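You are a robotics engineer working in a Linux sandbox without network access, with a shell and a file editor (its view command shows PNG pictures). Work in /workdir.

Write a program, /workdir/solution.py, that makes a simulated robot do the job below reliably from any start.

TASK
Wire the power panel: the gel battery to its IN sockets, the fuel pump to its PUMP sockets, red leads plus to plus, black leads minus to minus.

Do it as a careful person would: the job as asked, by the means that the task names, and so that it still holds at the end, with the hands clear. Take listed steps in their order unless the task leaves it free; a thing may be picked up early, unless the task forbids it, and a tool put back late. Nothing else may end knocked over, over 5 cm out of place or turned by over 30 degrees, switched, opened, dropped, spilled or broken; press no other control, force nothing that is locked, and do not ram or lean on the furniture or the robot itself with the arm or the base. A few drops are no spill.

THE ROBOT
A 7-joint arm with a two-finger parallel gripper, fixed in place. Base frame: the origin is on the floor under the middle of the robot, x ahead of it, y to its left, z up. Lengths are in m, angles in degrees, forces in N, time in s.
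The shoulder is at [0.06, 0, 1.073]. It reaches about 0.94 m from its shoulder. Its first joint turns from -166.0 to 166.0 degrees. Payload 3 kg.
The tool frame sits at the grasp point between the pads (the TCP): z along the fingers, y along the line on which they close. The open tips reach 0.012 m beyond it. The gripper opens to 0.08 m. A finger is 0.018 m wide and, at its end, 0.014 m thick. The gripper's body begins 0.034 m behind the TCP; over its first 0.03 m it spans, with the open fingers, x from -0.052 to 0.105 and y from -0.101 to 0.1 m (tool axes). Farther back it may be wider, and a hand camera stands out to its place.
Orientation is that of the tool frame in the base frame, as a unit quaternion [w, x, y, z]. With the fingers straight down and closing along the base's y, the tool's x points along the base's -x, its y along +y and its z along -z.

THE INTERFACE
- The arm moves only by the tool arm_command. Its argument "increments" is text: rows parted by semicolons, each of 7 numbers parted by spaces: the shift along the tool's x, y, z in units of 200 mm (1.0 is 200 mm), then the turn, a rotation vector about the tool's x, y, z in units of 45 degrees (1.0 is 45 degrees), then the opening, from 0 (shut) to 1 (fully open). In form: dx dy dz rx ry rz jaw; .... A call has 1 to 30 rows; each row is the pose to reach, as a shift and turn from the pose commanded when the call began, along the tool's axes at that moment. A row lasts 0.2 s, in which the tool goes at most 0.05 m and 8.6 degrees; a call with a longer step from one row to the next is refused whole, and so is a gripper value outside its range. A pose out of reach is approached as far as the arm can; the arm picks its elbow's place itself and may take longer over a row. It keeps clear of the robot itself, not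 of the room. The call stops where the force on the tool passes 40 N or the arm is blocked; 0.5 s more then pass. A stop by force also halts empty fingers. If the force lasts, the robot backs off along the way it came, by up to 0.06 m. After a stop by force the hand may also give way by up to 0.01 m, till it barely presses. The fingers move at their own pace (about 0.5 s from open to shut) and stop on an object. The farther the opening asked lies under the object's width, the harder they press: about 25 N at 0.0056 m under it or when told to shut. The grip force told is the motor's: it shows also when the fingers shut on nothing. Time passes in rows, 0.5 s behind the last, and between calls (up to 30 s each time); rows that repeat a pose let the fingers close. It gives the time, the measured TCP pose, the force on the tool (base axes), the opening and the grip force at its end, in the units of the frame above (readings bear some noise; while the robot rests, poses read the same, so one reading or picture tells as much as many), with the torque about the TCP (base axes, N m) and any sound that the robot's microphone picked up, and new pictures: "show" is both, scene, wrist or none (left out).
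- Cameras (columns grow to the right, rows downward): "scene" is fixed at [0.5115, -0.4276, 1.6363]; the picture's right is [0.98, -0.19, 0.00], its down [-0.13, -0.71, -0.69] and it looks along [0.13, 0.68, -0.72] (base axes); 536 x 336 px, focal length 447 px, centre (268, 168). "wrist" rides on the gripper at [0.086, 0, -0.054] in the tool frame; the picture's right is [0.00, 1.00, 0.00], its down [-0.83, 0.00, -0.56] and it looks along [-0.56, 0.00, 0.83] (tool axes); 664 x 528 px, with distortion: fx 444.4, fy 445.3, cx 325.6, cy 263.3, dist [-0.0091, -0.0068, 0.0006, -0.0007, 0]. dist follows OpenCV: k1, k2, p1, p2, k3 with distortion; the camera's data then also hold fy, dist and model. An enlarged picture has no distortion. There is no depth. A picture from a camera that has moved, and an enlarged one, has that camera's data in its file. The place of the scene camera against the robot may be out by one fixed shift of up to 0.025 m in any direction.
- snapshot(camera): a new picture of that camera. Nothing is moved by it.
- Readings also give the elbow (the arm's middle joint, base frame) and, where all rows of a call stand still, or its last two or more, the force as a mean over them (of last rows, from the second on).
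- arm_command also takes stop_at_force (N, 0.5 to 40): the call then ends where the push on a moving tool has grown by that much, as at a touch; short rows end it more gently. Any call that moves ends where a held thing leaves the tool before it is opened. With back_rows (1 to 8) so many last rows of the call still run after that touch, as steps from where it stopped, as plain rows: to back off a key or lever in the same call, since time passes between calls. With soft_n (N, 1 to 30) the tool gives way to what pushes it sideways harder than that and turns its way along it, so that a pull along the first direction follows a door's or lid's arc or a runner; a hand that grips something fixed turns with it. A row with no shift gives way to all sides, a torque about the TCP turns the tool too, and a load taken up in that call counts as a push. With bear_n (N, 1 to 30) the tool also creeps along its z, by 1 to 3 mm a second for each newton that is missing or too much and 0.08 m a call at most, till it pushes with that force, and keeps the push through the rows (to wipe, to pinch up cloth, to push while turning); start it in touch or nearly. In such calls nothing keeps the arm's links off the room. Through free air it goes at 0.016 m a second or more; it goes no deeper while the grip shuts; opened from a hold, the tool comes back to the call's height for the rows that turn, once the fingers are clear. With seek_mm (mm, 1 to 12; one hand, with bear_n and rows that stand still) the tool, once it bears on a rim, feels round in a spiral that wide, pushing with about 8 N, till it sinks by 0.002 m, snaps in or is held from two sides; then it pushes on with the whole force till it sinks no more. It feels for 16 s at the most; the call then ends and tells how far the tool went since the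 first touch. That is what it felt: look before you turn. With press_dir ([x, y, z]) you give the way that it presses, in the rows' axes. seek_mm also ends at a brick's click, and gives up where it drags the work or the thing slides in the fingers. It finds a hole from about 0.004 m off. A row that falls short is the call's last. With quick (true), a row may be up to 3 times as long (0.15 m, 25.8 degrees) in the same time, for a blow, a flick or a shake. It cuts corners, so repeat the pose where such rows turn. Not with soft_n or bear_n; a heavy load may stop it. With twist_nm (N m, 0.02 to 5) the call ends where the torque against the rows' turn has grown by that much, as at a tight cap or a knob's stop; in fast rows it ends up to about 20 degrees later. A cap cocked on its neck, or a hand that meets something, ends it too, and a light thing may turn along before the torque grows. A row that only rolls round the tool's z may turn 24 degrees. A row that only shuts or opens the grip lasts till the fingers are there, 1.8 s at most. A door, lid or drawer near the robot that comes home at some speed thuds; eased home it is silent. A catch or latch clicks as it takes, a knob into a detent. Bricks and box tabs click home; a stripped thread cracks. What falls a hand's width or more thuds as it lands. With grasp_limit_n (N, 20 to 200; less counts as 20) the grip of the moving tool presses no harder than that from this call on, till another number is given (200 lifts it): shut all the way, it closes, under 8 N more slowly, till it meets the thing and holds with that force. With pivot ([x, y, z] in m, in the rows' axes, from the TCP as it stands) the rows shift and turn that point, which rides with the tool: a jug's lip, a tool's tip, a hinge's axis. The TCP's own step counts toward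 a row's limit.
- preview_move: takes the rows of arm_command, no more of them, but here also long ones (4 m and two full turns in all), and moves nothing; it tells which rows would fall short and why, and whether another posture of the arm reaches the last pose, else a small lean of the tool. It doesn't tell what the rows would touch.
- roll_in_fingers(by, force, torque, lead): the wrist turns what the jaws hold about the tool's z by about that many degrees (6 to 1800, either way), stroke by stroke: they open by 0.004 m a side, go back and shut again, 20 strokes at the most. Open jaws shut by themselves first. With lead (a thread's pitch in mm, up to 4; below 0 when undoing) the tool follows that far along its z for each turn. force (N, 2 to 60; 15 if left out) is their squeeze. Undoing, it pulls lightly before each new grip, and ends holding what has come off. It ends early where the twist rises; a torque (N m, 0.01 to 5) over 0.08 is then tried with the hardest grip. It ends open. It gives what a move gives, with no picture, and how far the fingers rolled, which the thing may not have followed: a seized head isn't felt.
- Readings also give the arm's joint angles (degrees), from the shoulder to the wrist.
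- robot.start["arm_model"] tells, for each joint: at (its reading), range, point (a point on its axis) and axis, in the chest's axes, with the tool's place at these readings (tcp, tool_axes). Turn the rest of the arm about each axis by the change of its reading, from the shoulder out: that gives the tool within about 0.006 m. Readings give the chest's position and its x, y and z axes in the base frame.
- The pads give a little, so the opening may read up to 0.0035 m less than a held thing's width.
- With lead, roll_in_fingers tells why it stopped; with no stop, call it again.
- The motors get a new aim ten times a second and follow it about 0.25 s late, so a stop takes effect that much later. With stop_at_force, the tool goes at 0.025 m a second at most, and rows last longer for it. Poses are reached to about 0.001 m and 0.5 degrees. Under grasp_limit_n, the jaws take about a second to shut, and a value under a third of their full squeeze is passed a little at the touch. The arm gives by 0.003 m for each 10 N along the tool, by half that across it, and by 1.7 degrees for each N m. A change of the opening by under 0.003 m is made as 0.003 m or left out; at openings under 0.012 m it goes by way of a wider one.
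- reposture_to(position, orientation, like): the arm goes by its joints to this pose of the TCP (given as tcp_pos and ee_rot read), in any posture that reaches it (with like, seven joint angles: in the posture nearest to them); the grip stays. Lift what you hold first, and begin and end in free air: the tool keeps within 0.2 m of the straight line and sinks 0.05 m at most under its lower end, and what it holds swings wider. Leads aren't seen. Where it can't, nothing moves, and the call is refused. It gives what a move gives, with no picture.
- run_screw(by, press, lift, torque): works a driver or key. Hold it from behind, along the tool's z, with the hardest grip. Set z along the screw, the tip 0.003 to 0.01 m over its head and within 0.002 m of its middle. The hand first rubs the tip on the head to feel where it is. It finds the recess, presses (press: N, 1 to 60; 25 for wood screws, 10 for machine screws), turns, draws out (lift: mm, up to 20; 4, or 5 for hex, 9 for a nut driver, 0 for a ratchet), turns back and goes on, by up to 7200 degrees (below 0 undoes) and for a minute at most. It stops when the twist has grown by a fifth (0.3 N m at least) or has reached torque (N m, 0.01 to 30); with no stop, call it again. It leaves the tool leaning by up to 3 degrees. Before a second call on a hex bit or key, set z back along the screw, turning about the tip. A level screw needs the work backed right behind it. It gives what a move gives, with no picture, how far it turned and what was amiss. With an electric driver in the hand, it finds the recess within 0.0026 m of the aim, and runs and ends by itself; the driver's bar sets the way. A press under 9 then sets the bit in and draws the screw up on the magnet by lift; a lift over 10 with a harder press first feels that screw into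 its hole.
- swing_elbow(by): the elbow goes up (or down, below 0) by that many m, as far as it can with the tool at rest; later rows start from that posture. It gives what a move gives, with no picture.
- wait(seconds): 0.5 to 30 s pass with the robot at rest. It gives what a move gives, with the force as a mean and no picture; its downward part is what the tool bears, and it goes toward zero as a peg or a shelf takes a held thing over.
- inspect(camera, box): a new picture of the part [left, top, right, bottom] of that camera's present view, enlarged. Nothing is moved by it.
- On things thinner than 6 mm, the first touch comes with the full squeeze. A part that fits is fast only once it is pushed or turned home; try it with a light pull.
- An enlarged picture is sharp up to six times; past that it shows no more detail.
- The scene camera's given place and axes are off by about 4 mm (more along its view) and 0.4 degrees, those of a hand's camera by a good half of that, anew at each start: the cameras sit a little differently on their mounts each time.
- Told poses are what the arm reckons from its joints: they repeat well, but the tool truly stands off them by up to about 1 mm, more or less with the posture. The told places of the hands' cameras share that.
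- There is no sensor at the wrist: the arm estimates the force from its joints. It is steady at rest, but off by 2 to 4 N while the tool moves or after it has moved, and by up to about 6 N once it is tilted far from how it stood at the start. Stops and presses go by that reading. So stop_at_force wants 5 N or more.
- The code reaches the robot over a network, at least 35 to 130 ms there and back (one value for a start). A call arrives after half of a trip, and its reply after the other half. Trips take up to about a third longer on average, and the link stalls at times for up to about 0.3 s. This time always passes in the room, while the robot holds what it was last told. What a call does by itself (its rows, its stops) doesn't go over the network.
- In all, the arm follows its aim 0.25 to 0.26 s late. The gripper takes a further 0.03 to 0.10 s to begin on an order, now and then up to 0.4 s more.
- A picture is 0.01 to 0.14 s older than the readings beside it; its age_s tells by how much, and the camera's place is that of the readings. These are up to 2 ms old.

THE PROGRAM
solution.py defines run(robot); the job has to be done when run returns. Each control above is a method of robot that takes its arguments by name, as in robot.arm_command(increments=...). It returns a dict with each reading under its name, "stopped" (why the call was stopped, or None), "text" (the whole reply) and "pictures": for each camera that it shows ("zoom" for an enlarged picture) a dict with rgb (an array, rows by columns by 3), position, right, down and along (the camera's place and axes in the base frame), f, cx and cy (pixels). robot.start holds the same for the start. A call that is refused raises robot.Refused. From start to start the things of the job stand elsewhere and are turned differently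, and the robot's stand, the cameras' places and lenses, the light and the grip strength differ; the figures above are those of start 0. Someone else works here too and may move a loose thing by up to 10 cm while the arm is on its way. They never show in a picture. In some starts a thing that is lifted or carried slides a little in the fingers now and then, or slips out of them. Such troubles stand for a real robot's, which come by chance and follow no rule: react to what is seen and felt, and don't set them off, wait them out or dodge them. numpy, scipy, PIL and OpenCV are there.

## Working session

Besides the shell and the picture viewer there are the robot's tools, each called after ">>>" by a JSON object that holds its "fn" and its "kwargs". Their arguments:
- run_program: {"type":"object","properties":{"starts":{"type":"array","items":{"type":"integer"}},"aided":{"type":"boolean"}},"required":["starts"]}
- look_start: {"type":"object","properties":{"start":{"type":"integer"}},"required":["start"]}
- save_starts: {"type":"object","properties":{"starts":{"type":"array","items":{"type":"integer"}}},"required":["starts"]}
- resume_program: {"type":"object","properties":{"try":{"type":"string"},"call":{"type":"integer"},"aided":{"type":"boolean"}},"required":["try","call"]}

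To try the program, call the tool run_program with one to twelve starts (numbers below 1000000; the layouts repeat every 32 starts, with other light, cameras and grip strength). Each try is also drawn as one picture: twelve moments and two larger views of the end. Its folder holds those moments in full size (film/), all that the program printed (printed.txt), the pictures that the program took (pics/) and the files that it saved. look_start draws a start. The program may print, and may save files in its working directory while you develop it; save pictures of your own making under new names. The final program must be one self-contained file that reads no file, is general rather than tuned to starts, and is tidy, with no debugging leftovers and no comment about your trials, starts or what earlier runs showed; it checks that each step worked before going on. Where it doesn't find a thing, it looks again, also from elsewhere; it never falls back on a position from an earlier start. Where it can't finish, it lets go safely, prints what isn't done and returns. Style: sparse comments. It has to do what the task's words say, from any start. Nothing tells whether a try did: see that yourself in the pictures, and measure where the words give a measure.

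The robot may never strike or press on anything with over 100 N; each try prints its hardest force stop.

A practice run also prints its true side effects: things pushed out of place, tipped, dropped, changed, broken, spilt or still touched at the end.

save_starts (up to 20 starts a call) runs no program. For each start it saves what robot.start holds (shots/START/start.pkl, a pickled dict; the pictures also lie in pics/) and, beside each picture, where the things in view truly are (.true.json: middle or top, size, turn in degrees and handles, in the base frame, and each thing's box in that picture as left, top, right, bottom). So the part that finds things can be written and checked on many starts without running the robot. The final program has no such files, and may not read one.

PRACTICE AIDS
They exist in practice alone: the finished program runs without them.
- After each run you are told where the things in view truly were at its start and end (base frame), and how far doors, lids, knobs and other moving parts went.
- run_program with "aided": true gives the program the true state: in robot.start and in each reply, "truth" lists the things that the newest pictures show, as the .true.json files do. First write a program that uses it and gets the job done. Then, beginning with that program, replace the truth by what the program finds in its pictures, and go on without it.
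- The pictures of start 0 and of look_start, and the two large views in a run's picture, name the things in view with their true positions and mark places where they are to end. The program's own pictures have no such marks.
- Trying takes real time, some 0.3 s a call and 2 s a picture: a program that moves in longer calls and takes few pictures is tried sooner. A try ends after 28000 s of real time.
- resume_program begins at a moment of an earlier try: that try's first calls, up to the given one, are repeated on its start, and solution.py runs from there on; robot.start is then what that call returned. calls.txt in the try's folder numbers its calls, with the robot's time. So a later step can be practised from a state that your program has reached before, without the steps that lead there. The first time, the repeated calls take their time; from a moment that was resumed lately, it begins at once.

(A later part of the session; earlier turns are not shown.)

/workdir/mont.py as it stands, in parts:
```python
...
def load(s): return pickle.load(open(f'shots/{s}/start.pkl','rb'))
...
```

View /workdir/v/m0.png

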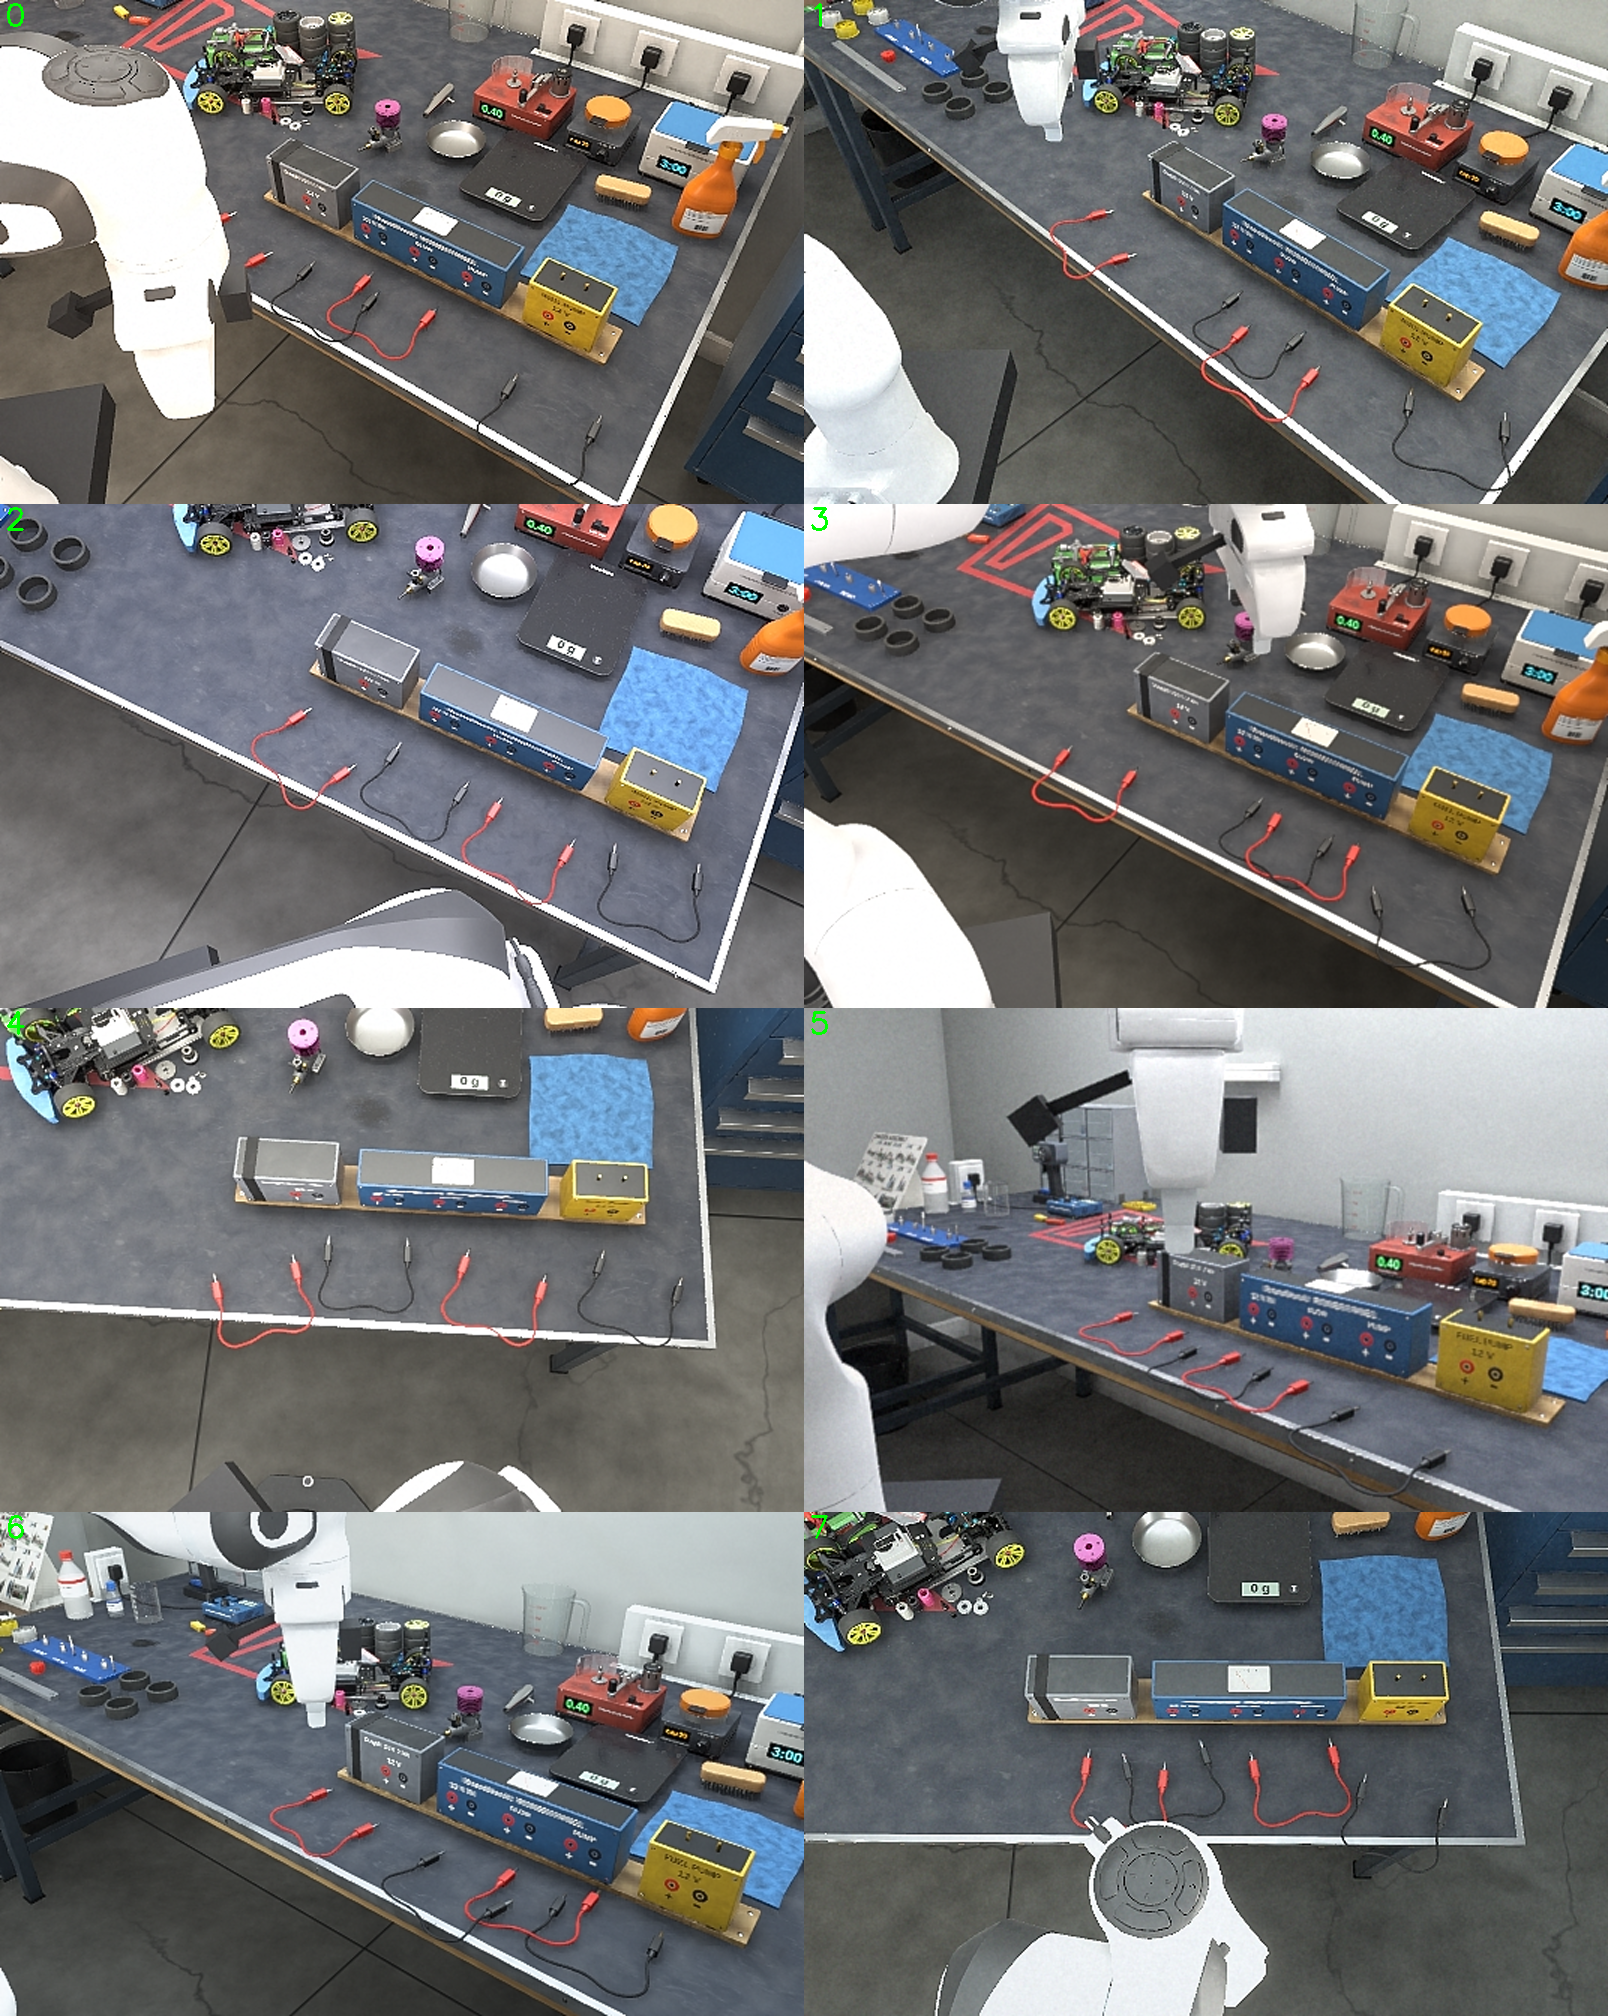

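View /workdir/v/m1.png

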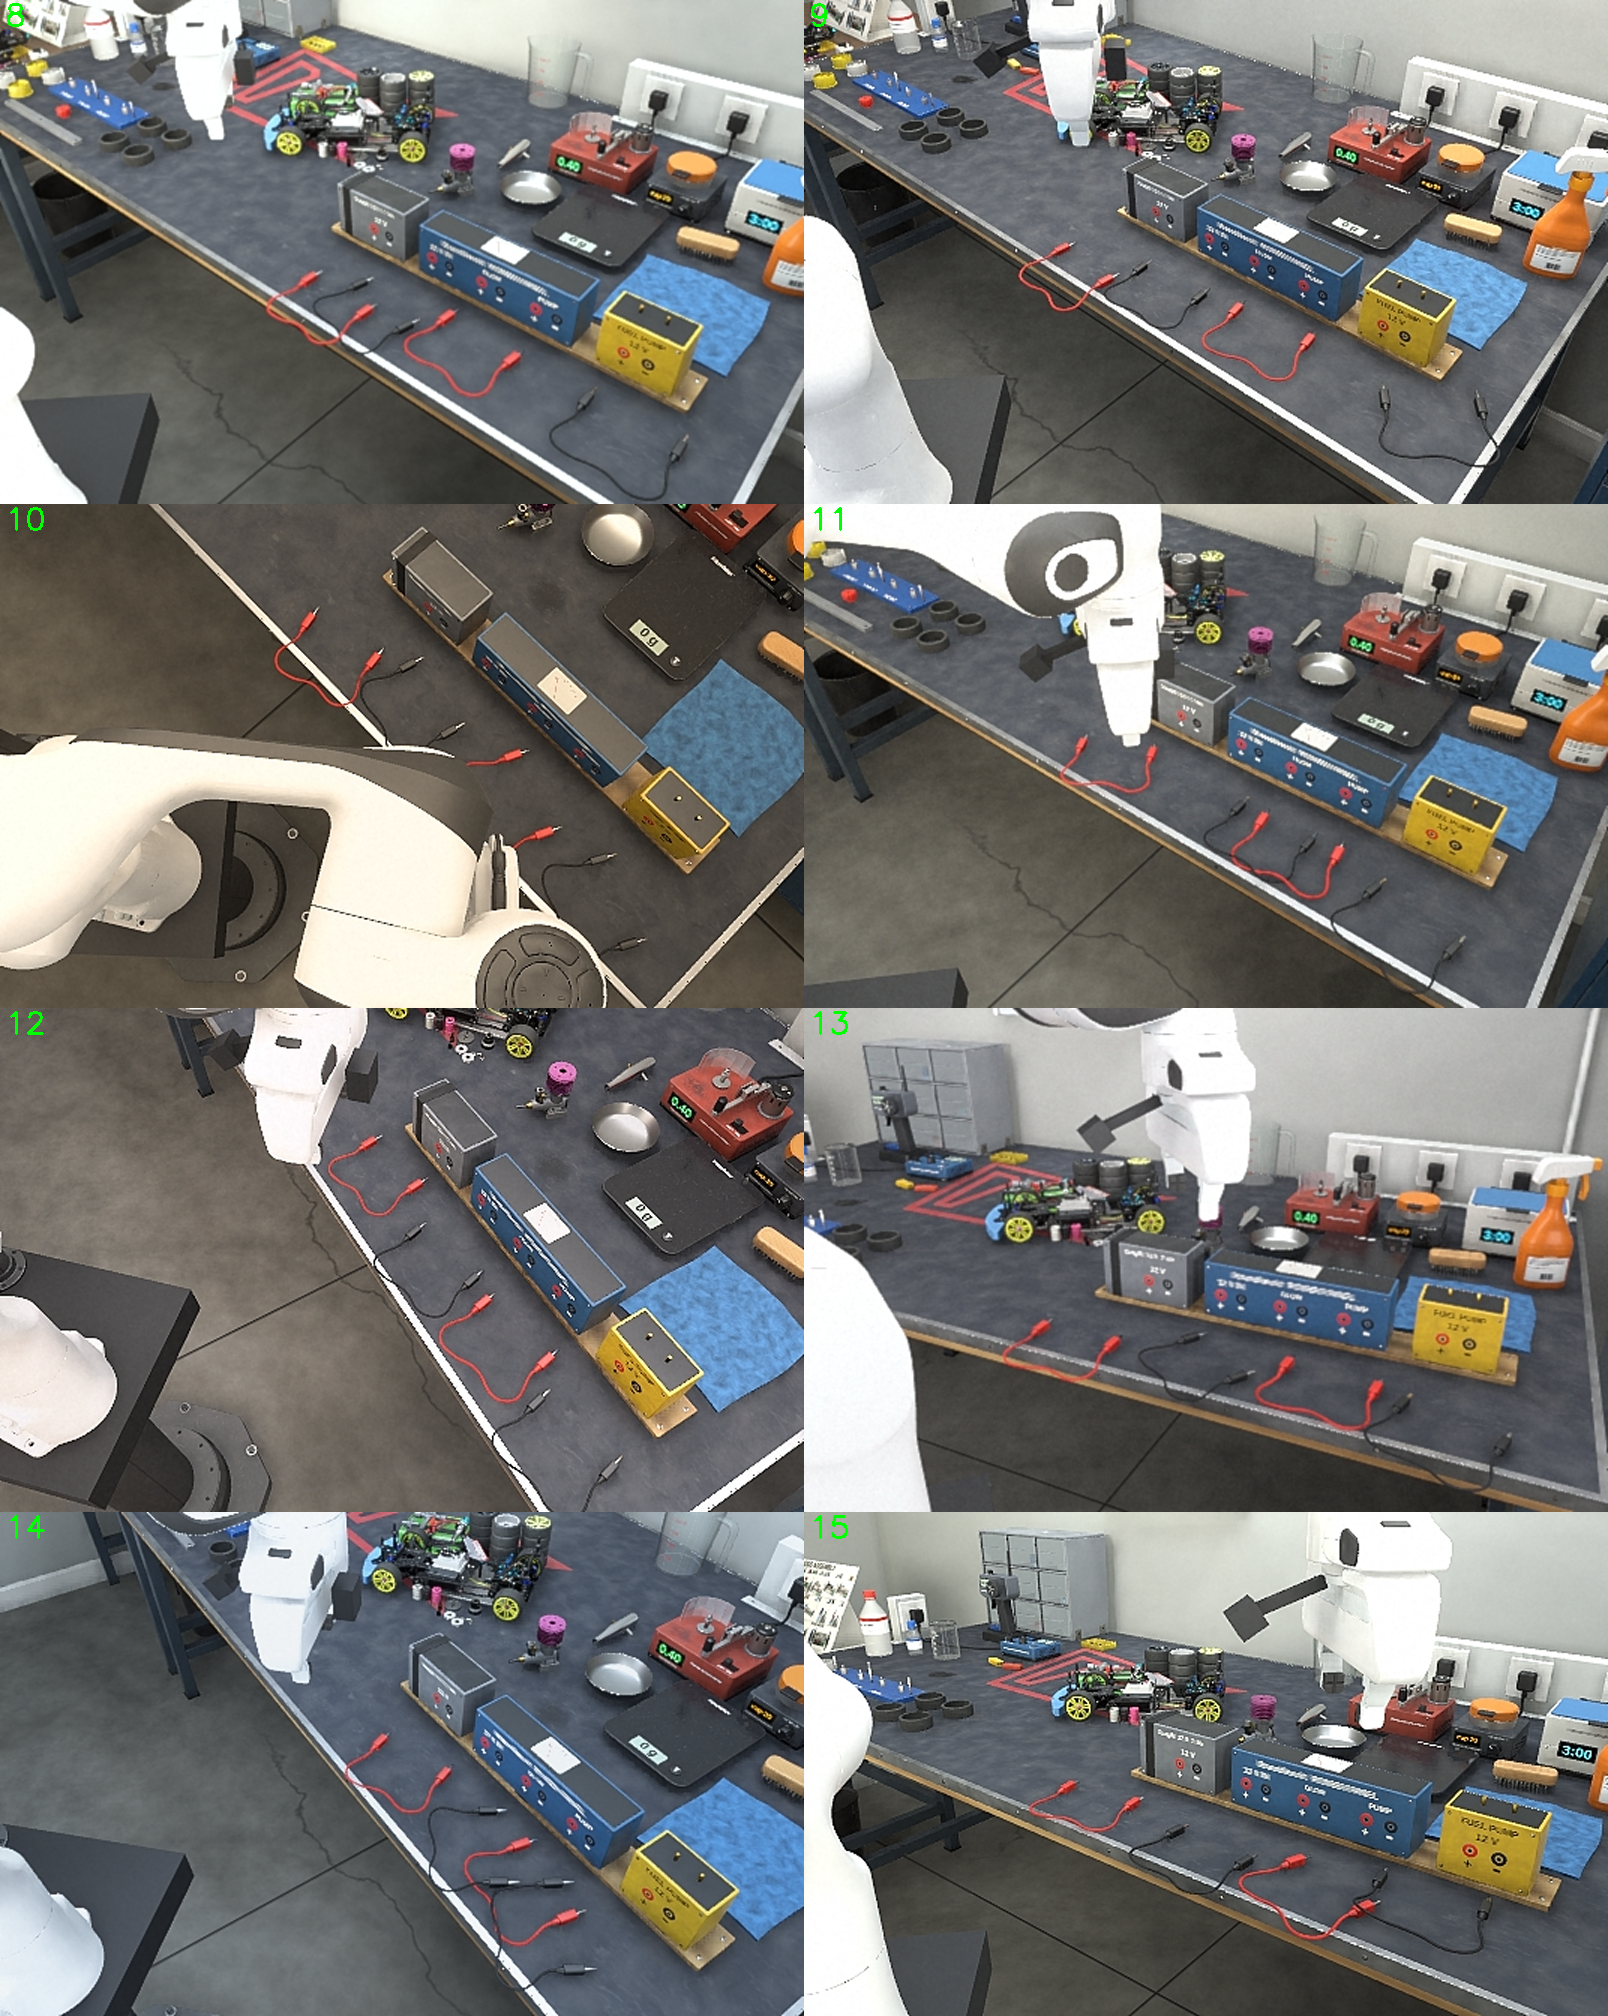

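View /workdir/v/m2.png

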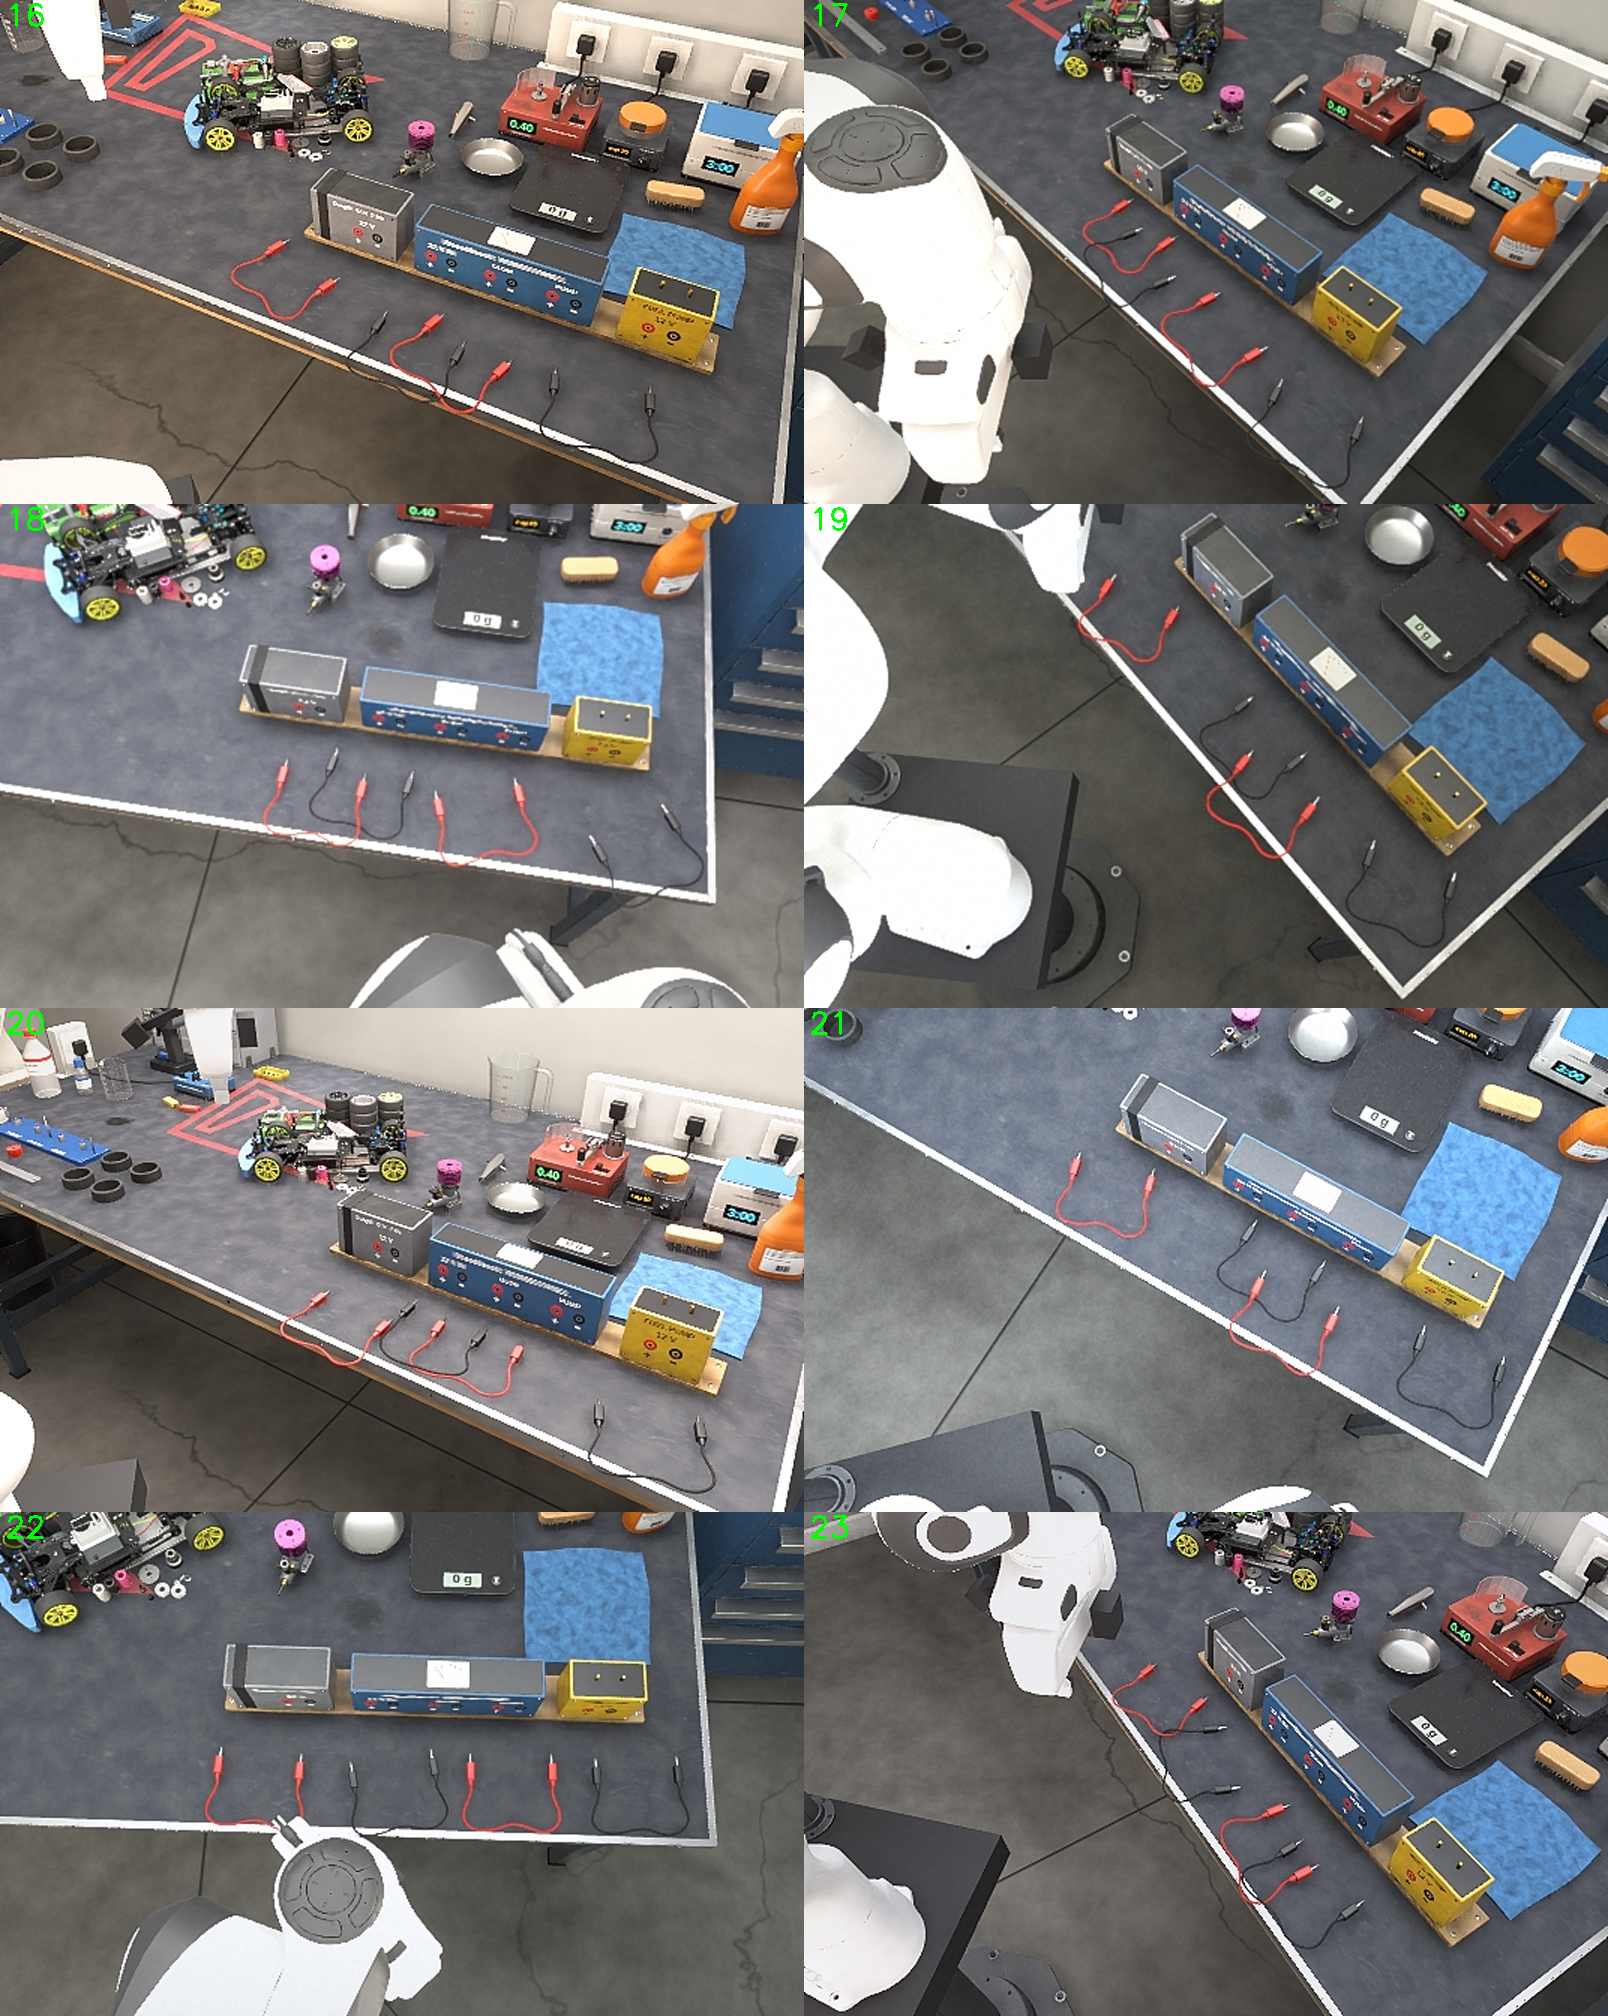

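View /workdir/v/m3.png

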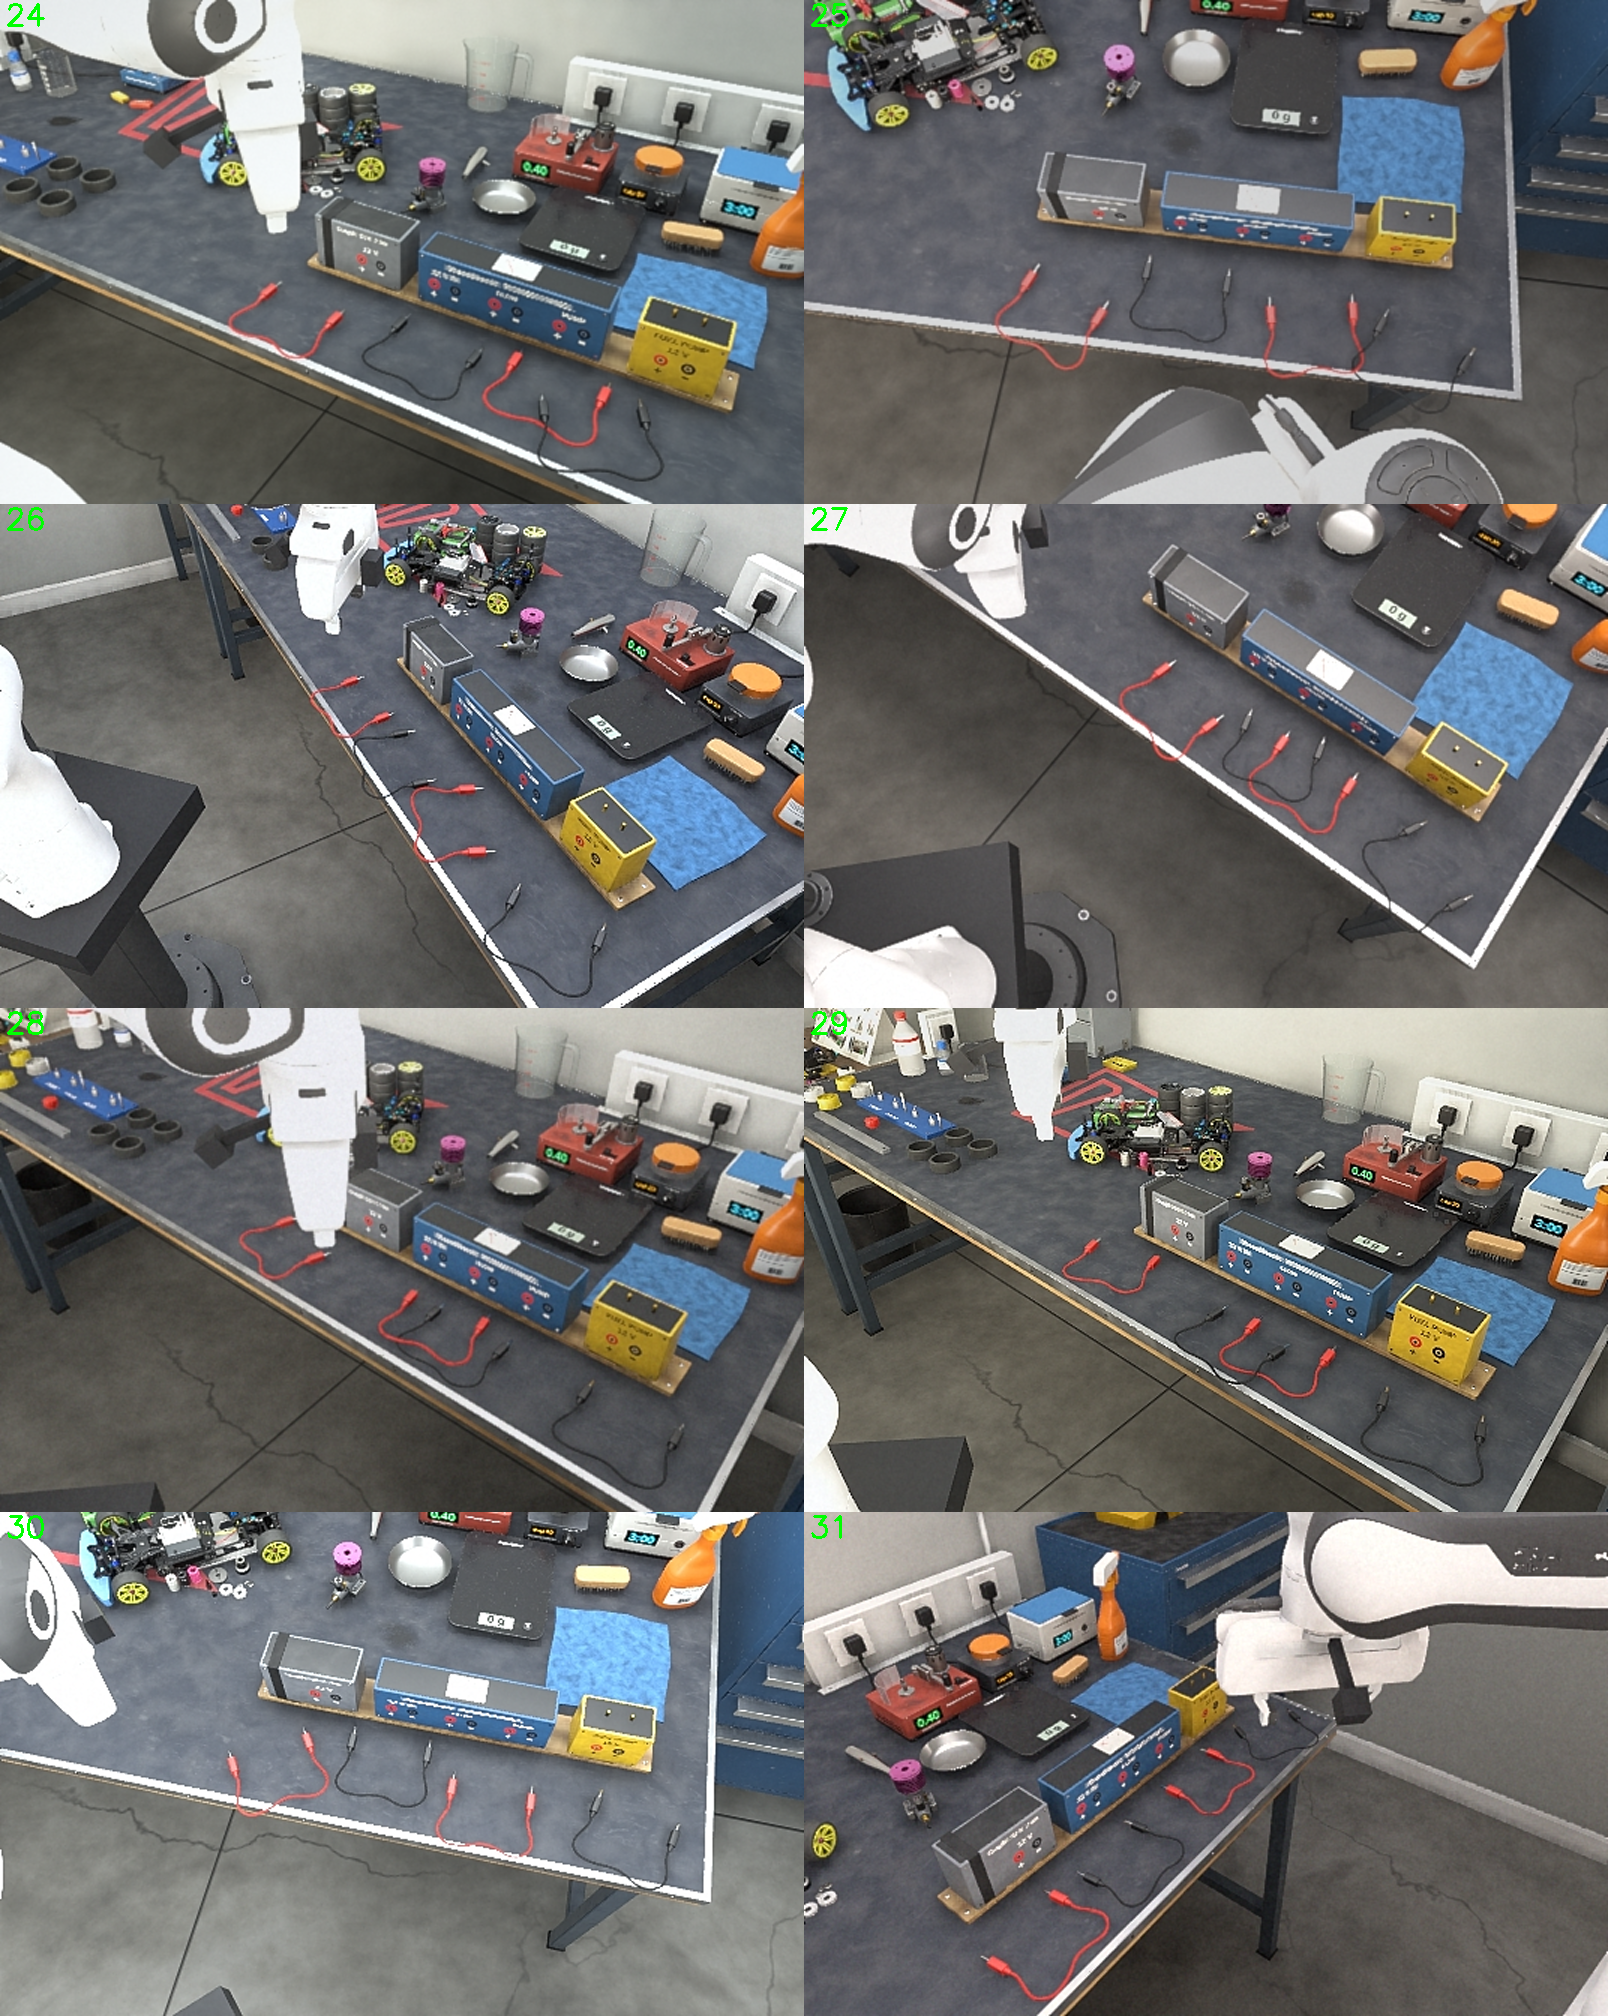

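```bash
cd /workdir; python3 -c "
import pickle,json,numpy as np
np.set_printoptions(precision=3,suppress=True,linewidth=200)
for s in range(32):
    d=pickle.load(open(f'shots/{s}/start.pkl','rb'))
    t=json.load(open(f'shots/{s}/pics/000_scene.true.json'))['things']
    c=d['pictures']['scene']; w=d['pictures']['wrist']
    print(s,'tcp',d['tcp_pos'],'sh',d['chest position'],d['arm_model']['point'][0],'cam',c['position'],c['f'],c['rgb'].shape[:2],'wr',w['f'],w['rgb'].shape[:2], w['position']-d['tcp_pos'], w['along'])
    print('    ',[(x['name'][0],x['centre'][0],x['centre'][1],x['centre'][2],x['yaw']) for x in t if 'plug' in x['name']][::3], set(x['name'] for x in t if 'plug' not in x['name'] and 'lead' not in x['name']))
"
```

```text
0 tcp [0.3976, -0.0433, 1.1291] sh [-0.0001, 0.0001, 1.073] [0.06, 0.0, 0.0] cam [ 0.511 -0.428  1.636] 447.1 (336, 536) wr 444.4 (528, 664) [-0.087 -0.001  0.054] [ 0.561 -0.001 -0.828]
     [('r', 0.369, 0.465, 0.826, -63.0), ('b', 0.59, 0.232, 0.826, -42.0), ('b', 0.755, 0.042, 0.826, -43.0)] set()
1 tcp [0.3085, 0.2271, 1.184] sh [-0.0001, 0.0001, 1.073] [0.06, 0.0, 0.0] cam [ 0.483 -0.497  1.619] 460.6 (336, 536) wr 444.4 (528, 664) [-0.086  0.001  0.054] [ 0.561 -0.    -0.827]
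     [('r', 0.299, 0.455, 0.826, -67.0), ('b', 0.616, 0.161, 0.826, -43.0), ('b', 0.758, 0.052, 0.826, -20.0)] set()
2 tcp [0.5058, -0.0719, 1.1695] sh [0.0, 0.0001, 1.0733] [0.06, 0.0, 0.0] cam [ 0.41  -0.018  1.835] 461.6 (336, 536) wr 444.4 (528, 664) [-0.086  0.001  0.054] [ 0.562 -0.    -0.827]
     [('r', 0.403, 0.505, 0.826, -71.0), ('b', 0.605, 0.3, 0.826, -50.0), ('b', 0.782, 0.133, 0.826, -33.0)] set()
3 tcp [0.4535, 0.2399, 1.1977] sh [-0.0, 0.0001, 1.073] [0.06, 0.0, 0.0] cam [ 0.277 -0.348  1.598] 441.6 (336, 536) wr 444.4 (528, 664) [-0.087  0.     0.054] [ 0.563  0.    -0.826]
     [('r', 0.216, 0.458, 0.826, -36.0), ('b', 0.575, 0.186, 0.826, -48.0), ('b', 0.607, 0.083, 0.826, -12.0)] set()
4 tcp [0.4265, -0.1279, 1.1885] sh [-0.0, -0.0, 1.073] [0.06, 0.0, 0.0] cam [0.38  0.049 1.868] 461.6 (336, 536) wr 444.4 (528, 664) [-0.085 -0.001  0.054] [ 0.562  0.001 -0.827]
     [('r', 0.33, 0.417, 0.826, -27.0), ('b', 0.589, 0.265, 0.826, -43.0), ('b', 0.8, 0.052, 0.826, -63.0)] set()
5 tcp [0.3719, -0.0613, 1.1115] sh [0.0002, 0.0, 1.073] [0.06, 0.0, 0.0] cam [ 0.375 -0.528  1.203] 461.6 (336, 536) wr 444.4 (528, 664) [-0.086  0.001  0.055] [ 0.563 -0.001 -0.826]
     [('r', 0.299, 0.553, 0.826, -49.0), ('b', 0.492, 0.316, 0.826, -41.0), ('b', 0.574, 0.198, 0.826, -57.0)] set()
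6 tcp [0.3748, 0.3242, 1.1052] sh [0.0, -0.0001, 1.0729] [0.06, 0.0, 0.0] cam [ 0.389 -0.387  1.432] 461.6 (336, 536) wr 444.4 (528, 664) [-0.087  0.001  0.054] [ 0.563 -0.001 -0.827]
     [('r', 0.375, 0.556, 0.826, -59.0), ('b', 0.59, 0.259, 0.826, -61.0), ('b', 0.667, 0.256, 0.826, -41.0)] set()
7 tcp [0.359, 0.2141, 1.1277] sh [-0.0001, -0.0, 1.0729] [0.06, 0.0, 0.0] cam [0.357 0.153 1.817] 447.7 (336, 536) wr 444.4 (528, 664) [-0.086  0.001  0.054] [ 0.562 -0.001 -0.827]
     [('r', 0.424, 0.5, 0.826, -51.0), ('b', 0.562, 0.386, 0.826, -27.0), ('b', 0.694, 0.177, 0.826, -63.0)] set()
8 tcp [0.3071, 0.3754, 1.1142] sh [0.0001, 0.0001, 1.0729] [0.06, 0.0, 0.0] cam [ 0.482 -0.506  1.51 ] 452.3 (336, 536) wr 444.4 (528, 664) [-0.084 -0.     0.054] [ 0.563 -0.001 -0.826]
     [('r', 0.407, 0.368, 0.826, -46.0), ('b', 0.554, 0.242, 0.826, -59.0), ('b', 0.778, 0.083, 0.826, -44.0)] set()
9 tcp [0.3362, 0.1816, 1.1895] sh [0.0001, -0.0, 1.0728] [0.06, 0.0, 0.0] cam [ 0.419 -0.53   1.519] 450.5 (336, 536) wr 444.4 (528, 664) [-0.086 -0.001  0.054] [ 0.563  0.001 -0.827]
     [('r', 0.246, 0.433, 0.826, -49.0), ('b', 0.476, 0.288, 0.826, -40.0), ('b', 0.706, 0.065, 0.826, -11.0)] set()
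10 tcp [0.5241, -0.1011, 1.1858] sh [-0.0, 0.0001, 1.0731] [0.06, 0.0, 0.0] cam [ 0.453 -0.057  1.841] 461.6 (336, 536) wr 444.4 (528, 664) [-0.086 -0.001  0.055] [ 0.561  0.001 -0.828]
     [('r', 0.292, 0.399, 0.826, -31.0), ('b', 0.519, 0.22, 0.826, -58.0), ('b', 0.741, 0.033, 0.826, -72.0)] set()
11 tcp [0.4227, 0.2902, 1.1035] sh [-0.0001, 0.0001, 1.073] [0.06, 0.0, 0.0] cam [ 0.426 -0.303  1.544] 432.0 (336, 536) wr 444.4 (528, 664) [-0.087 -0.     0.055] [ 0.561  0.    -0.828]
     [('r', 0.34, 0.579, 0.826, -18.0), ('b', 0.672, 0.306, 0.826, -45.0), ('b', 0.74, 0.213, 0.826, -56.0)] set()
12 tcp [0.4387, 0.2296, 1.1948] sh [0.0001, 0.0001, 1.073] [0.06, 0.0, 0.0] cam [ 0.637 -0.236  1.694] 439.5 (336, 536) wr 444.4 (528, 664) [-0.086  0.001  0.054] [ 0.561  0.001 -0.828]
     [('r', 0.39, 0.531, 0.826, -36.0), ('b', 0.615, 0.302, 0.826, -31.0), ('b', 0.738, 0.134, 0.826, -33.0)] set()
13 tcp [0.398, 0.1015, 1.1199] sh [0.0001, -0.0001, 1.0731] [0.06, 0.0, 0.0] cam [ 0.172 -0.527  1.334] 461.6 (336, 536) wr 444.4 (528, 664) [-0.084 -0.001  0.055] [ 0.562  0.003 -0.827]
     [('r', 0.27, 0.423, 0.826, -44.0), ('b', 0.499, 0.189, 0.826, -79.0), ('b', 0.665, 0.063, 0.826, -61.0)] set()
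14 tcp [0.4039, 0.2537, 1.1511] sh [-0.0001, -0.0001, 1.0731] [0.06, 0.0, 0.0] cam [ 0.621 -0.303  1.589] 439.2 (336, 536) wr 444.4 (528, 664) [-0.087  0.     0.054] [ 0.562 -0.001 -0.827]
     [('r', 0.435, 0.437, 0.826, -25.0), ('b', 0.652, 0.2, 0.826, -77.0), ('b', 0.725, 0.213, 0.826, -76.0)] set()
15 tcp [0.5367, -0.0192, 1.1161] sh [-0.0, 0.0, 1.073] [0.06, 0.0, 0.0] cam [ 0.337 -0.561  1.292] 461.6 (336, 536) wr 444.4 (528, 664) [-0.087  0.     0.054] [ 0.562 -0.001 -0.827]
     [('r', 0.269, 0.469, 0.826, -37.0), ('b', 0.503, 0.202, 0.826, -51.0), ('b', 0.661, 0.141, 0.826, -40.0)] set()
16 tcp [0.1781, 0.4565, 1.2097] sh [-0.0002, -0.0, 1.0728] [0.06, 0.0, 0.0] cam [ 0.278 -0.323  1.589] 461.6 (336, 536) wr 444.4 (528, 664) [-0.086  0.001  0.055] [ 0.561 -0.    -0.828]
     [('r', 0.359, 0.526, 0.826, -64.0), ('b', 0.55, 0.23, 0.826, -46.0), ('b', 0.653, 0.145, 0.826, -34.0)] set()
17 tcp [0.3904, -0.0749, 1.157] sh [0.0, -0.0, 1.0731] [0.06, 0.0, 0.0] cam [ 0.57  -0.333  1.667] 423.9 (336, 536) wr 444.4 (528, 664) [-0.085 -0.001  0.054] [ 0.561  0.001 -0.828]
     [('r', 0.417, 0.469, 0.826, -46.0), ('b', 0.5, 0.294, 0.826, -60.0), ('b', 0.674, 0.095, 0.826, -27.0)] set()
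18 tcp [0.3967, 0.0015, 1.186] sh [0.0, 0.0, 1.0729] [0.06, 0.0, 0.0] cam [0.277 0.088 1.821] 461.6 (336, 536) wr 444.4 (528, 664) [-0.086 -0.001  0.054] [ 0.562  0.    -0.827]
     [('r', 0.369, 0.518, 0.826, -47.0), ('b', 0.516, 0.39, 0.826, -53.0), ('b', 0.678, 0.144, 0.826, -12.0)] set()
19 tcp [0.232, 0.3716, 1.1796] sh [0.0, -0.0001, 1.0733] [0.06, 0.0, 0.0] cam [ 0.408 -0.078  1.831] 453.0 (336, 536) wr 444.4 (528, 664) [-0.085 -0.001  0.054] [ 0.563  0.001 -0.826]
     [('r', 0.192, 0.525, 0.826, -22.0), ('b', 0.526, 0.246, 0.826, -44.0), ('b', 0.642, 0.113, 0.826, -16.0)] set()
20 tcp [0.3387, 0.4444, 1.1756] sh [-0.0001, -0.0001, 1.0732] [0.06, 0.0, 0.0] cam [ 0.398 -0.448  1.487] 445.3 (336, 536) wr 444.4 (528, 664) [-0.087  0.001  0.054] [ 0.564 -0.001 -0.826]
     [('r', 0.443, 0.409, 0.826, -47.0), ('b', 0.662, 0.266, 0.826, -46.0), ('b', 0.767, 0.093, 0.826, -26.0)] set()
21 tcp [0.5225, -0.0926, 1.1117] sh [0.0001, 0.0001, 1.0731] [0.06, 0.0, 0.0] cam [0.425 0.083 1.874] 461.6 (336, 536) wr 444.4 (528, 664) [-0.086  0.001  0.055] [ 0.563 -0.    -0.827]
     [('r', 0.328, 0.573, 0.826, -28.0), ('b', 0.654, 0.302, 0.826, -47.0), ('b', 0.772, 0.164, 0.826, -37.0)] set()
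22 tcp [0.3553, 0.1587, 1.1167] sh [0.0, -0.0, 1.073] [0.06, 0.0, 0.0] cam [0.37  0.104 1.856] 461.6 (336, 536) wr 444.4 (528, 664) [-0.086  0.001  0.054] [ 0.562 -0.001 -0.827]
     [('r', 0.343, 0.486, 0.826, -48.0), ('b', 0.578, 0.261, 0.826, -34.0), ('b', 0.751, 0.081, 0.826, -42.0)] set()
23 tcp [0.3557, 0.2546, 1.1563] sh [-0.0001, -0.0, 1.073] [0.06, 0.0, 0.0] cam [ 0.598 -0.201  1.645] 418.2 (336, 536) wr 444.4 (528, 664) [-0.085 -0.001  0.054] [ 0.562 -0.    -0.827]
     [('r', 0.326, 0.558, 0.826, -28.0), ('b', 0.518, 0.334, 0.826, -68.0), ('b', 0.631, 0.255, 0.826, -43.0)] set()
24 tcp [0.3347, 0.2534, 1.1346] sh [-0.0, -0.0001, 1.073] [0.06, 0.0, 0.0] cam [ 0.3   -0.385  1.507] 461.6 (336, 536) wr 444.4 (528, 664) [-0.087  0.001  0.054] [ 0.563  0.001 -0.826]
     [('r', 0.337, 0.49, 0.826, -48.0), ('b', 0.588, 0.266, 0.826, -51.0), ('b', 0.637, 0.159, 0.826, -21.0)] set()
25 tcp [0.4924, -0.0327, 1.2021] sh [-0.0001, 0.0001, 1.073] [0.06, 0.0, 0.0] cam [0.394 0.038 1.827] 461.6 (336, 536) wr 444.4 (528, 664) [-0.085 -0.001  0.054] [ 0.563  0.001 -0.826]
     [('r', 0.414, 0.467, 0.826, -66.0), ('b', 0.645, 0.278, 0.826, -48.0), ('b', 0.789, 0.087, 0.826, -69.0)] set()
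26 tcp [0.445, 0.3064, 1.1162] sh [-0.0, -0.0, 1.073] [0.06, 0.0, 0.0] cam [ 0.721 -0.375  1.583] 397.5 (336, 536) wr 444.4 (528, 664) [-0.085 -0.     0.054] [ 0.561 -0.001 -0.828]
     [('r', 0.376, 0.491, 0.826, -43.0), ('b', 0.578, 0.27, 0.826, -58.0), ('b', 0.755, 0.102, 0.826, -14.0)] set()
27 tcp [0.2934, 0.4772, 1.1135] sh [-0.0001, -0.0001, 1.073] [0.06, 0.0, 0.0] cam [ 0.45  -0.029  1.825] 439.4 (336, 536) wr 444.4 (528, 664) [-0.084 -0.001  0.054] [ 0.564  0.002 -0.826]
     [('r', 0.461, 0.446, 0.826, -60.0), ('b', 0.684, 0.272, 0.826, -31.0), ('b', 0.801, 0.125, 0.826, -73.0)] set()
28 tcp [0.4161, 0.2082, 1.1747] sh [-0.0, 0.0, 1.0729] [0.06, 0.0, 0.0] cam [ 0.436 -0.331  1.541] 455.6 (336, 536) wr 444.4 (528, 664) [-0.086 -0.001  0.055] [ 0.562  0.    -0.827]
     [('r', 0.338, 0.687, 0.826, -64.0), ('b', 0.655, 0.333, 0.826, -47.0), ('b', 0.749, 0.244, 0.826, -42.0)] set()
29 tcp [0.3195, 0.3482, 1.1649] sh [0.0001, -0.0, 1.073] [0.06, 0.0, 0.0] cam [ 0.445 -0.438  1.484] 447.7 (336, 536) wr 444.4 (528, 664) [-0.086 -0.001  0.054] [ 0.563 -0.001 -0.827]
     [('r', 0.331, 0.571, 0.826, -28.0), ('b', 0.615, 0.266, 0.826, -50.0), ('b', 0.738, 0.165, 0.826, -29.0)] set()
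30 tcp [0.2493, 0.5013, 1.1684] sh [0.0001, -0.0001, 1.0729] [0.06, 0.0, 0.0] cam [ 0.325 -0.02   1.814] 451.6 (336, 536) wr 444.4 (528, 664) [-0.086 -0.001  0.054] [ 0.562 -0.002 -0.827]
     [('r', 0.346, 0.494, 0.826, -13.0), ('b', 0.62, 0.34, 0.826, -44.0), ('b', 0.794, 0.126, 0.826, -59.0)] set()
31 tcp [0.356, 0.2428, 1.1763] sh [0.0001, 0.0001, 1.0731] [0.06, 0.0, 0.0] cam [-0.137  0.427  1.533] 400.0 (336, 536) wr 444.4 (528, 664) [-0.085 -0.001  0.054] [ 0.561  0.    -0.828]
     [('r', 0.331, 0.641, 0.826, -37.0), ('b', 0.557, 0.443, 0.826, -37.0), ('b', 0.786, 0.23, 0.826, -72.0)] set()
```

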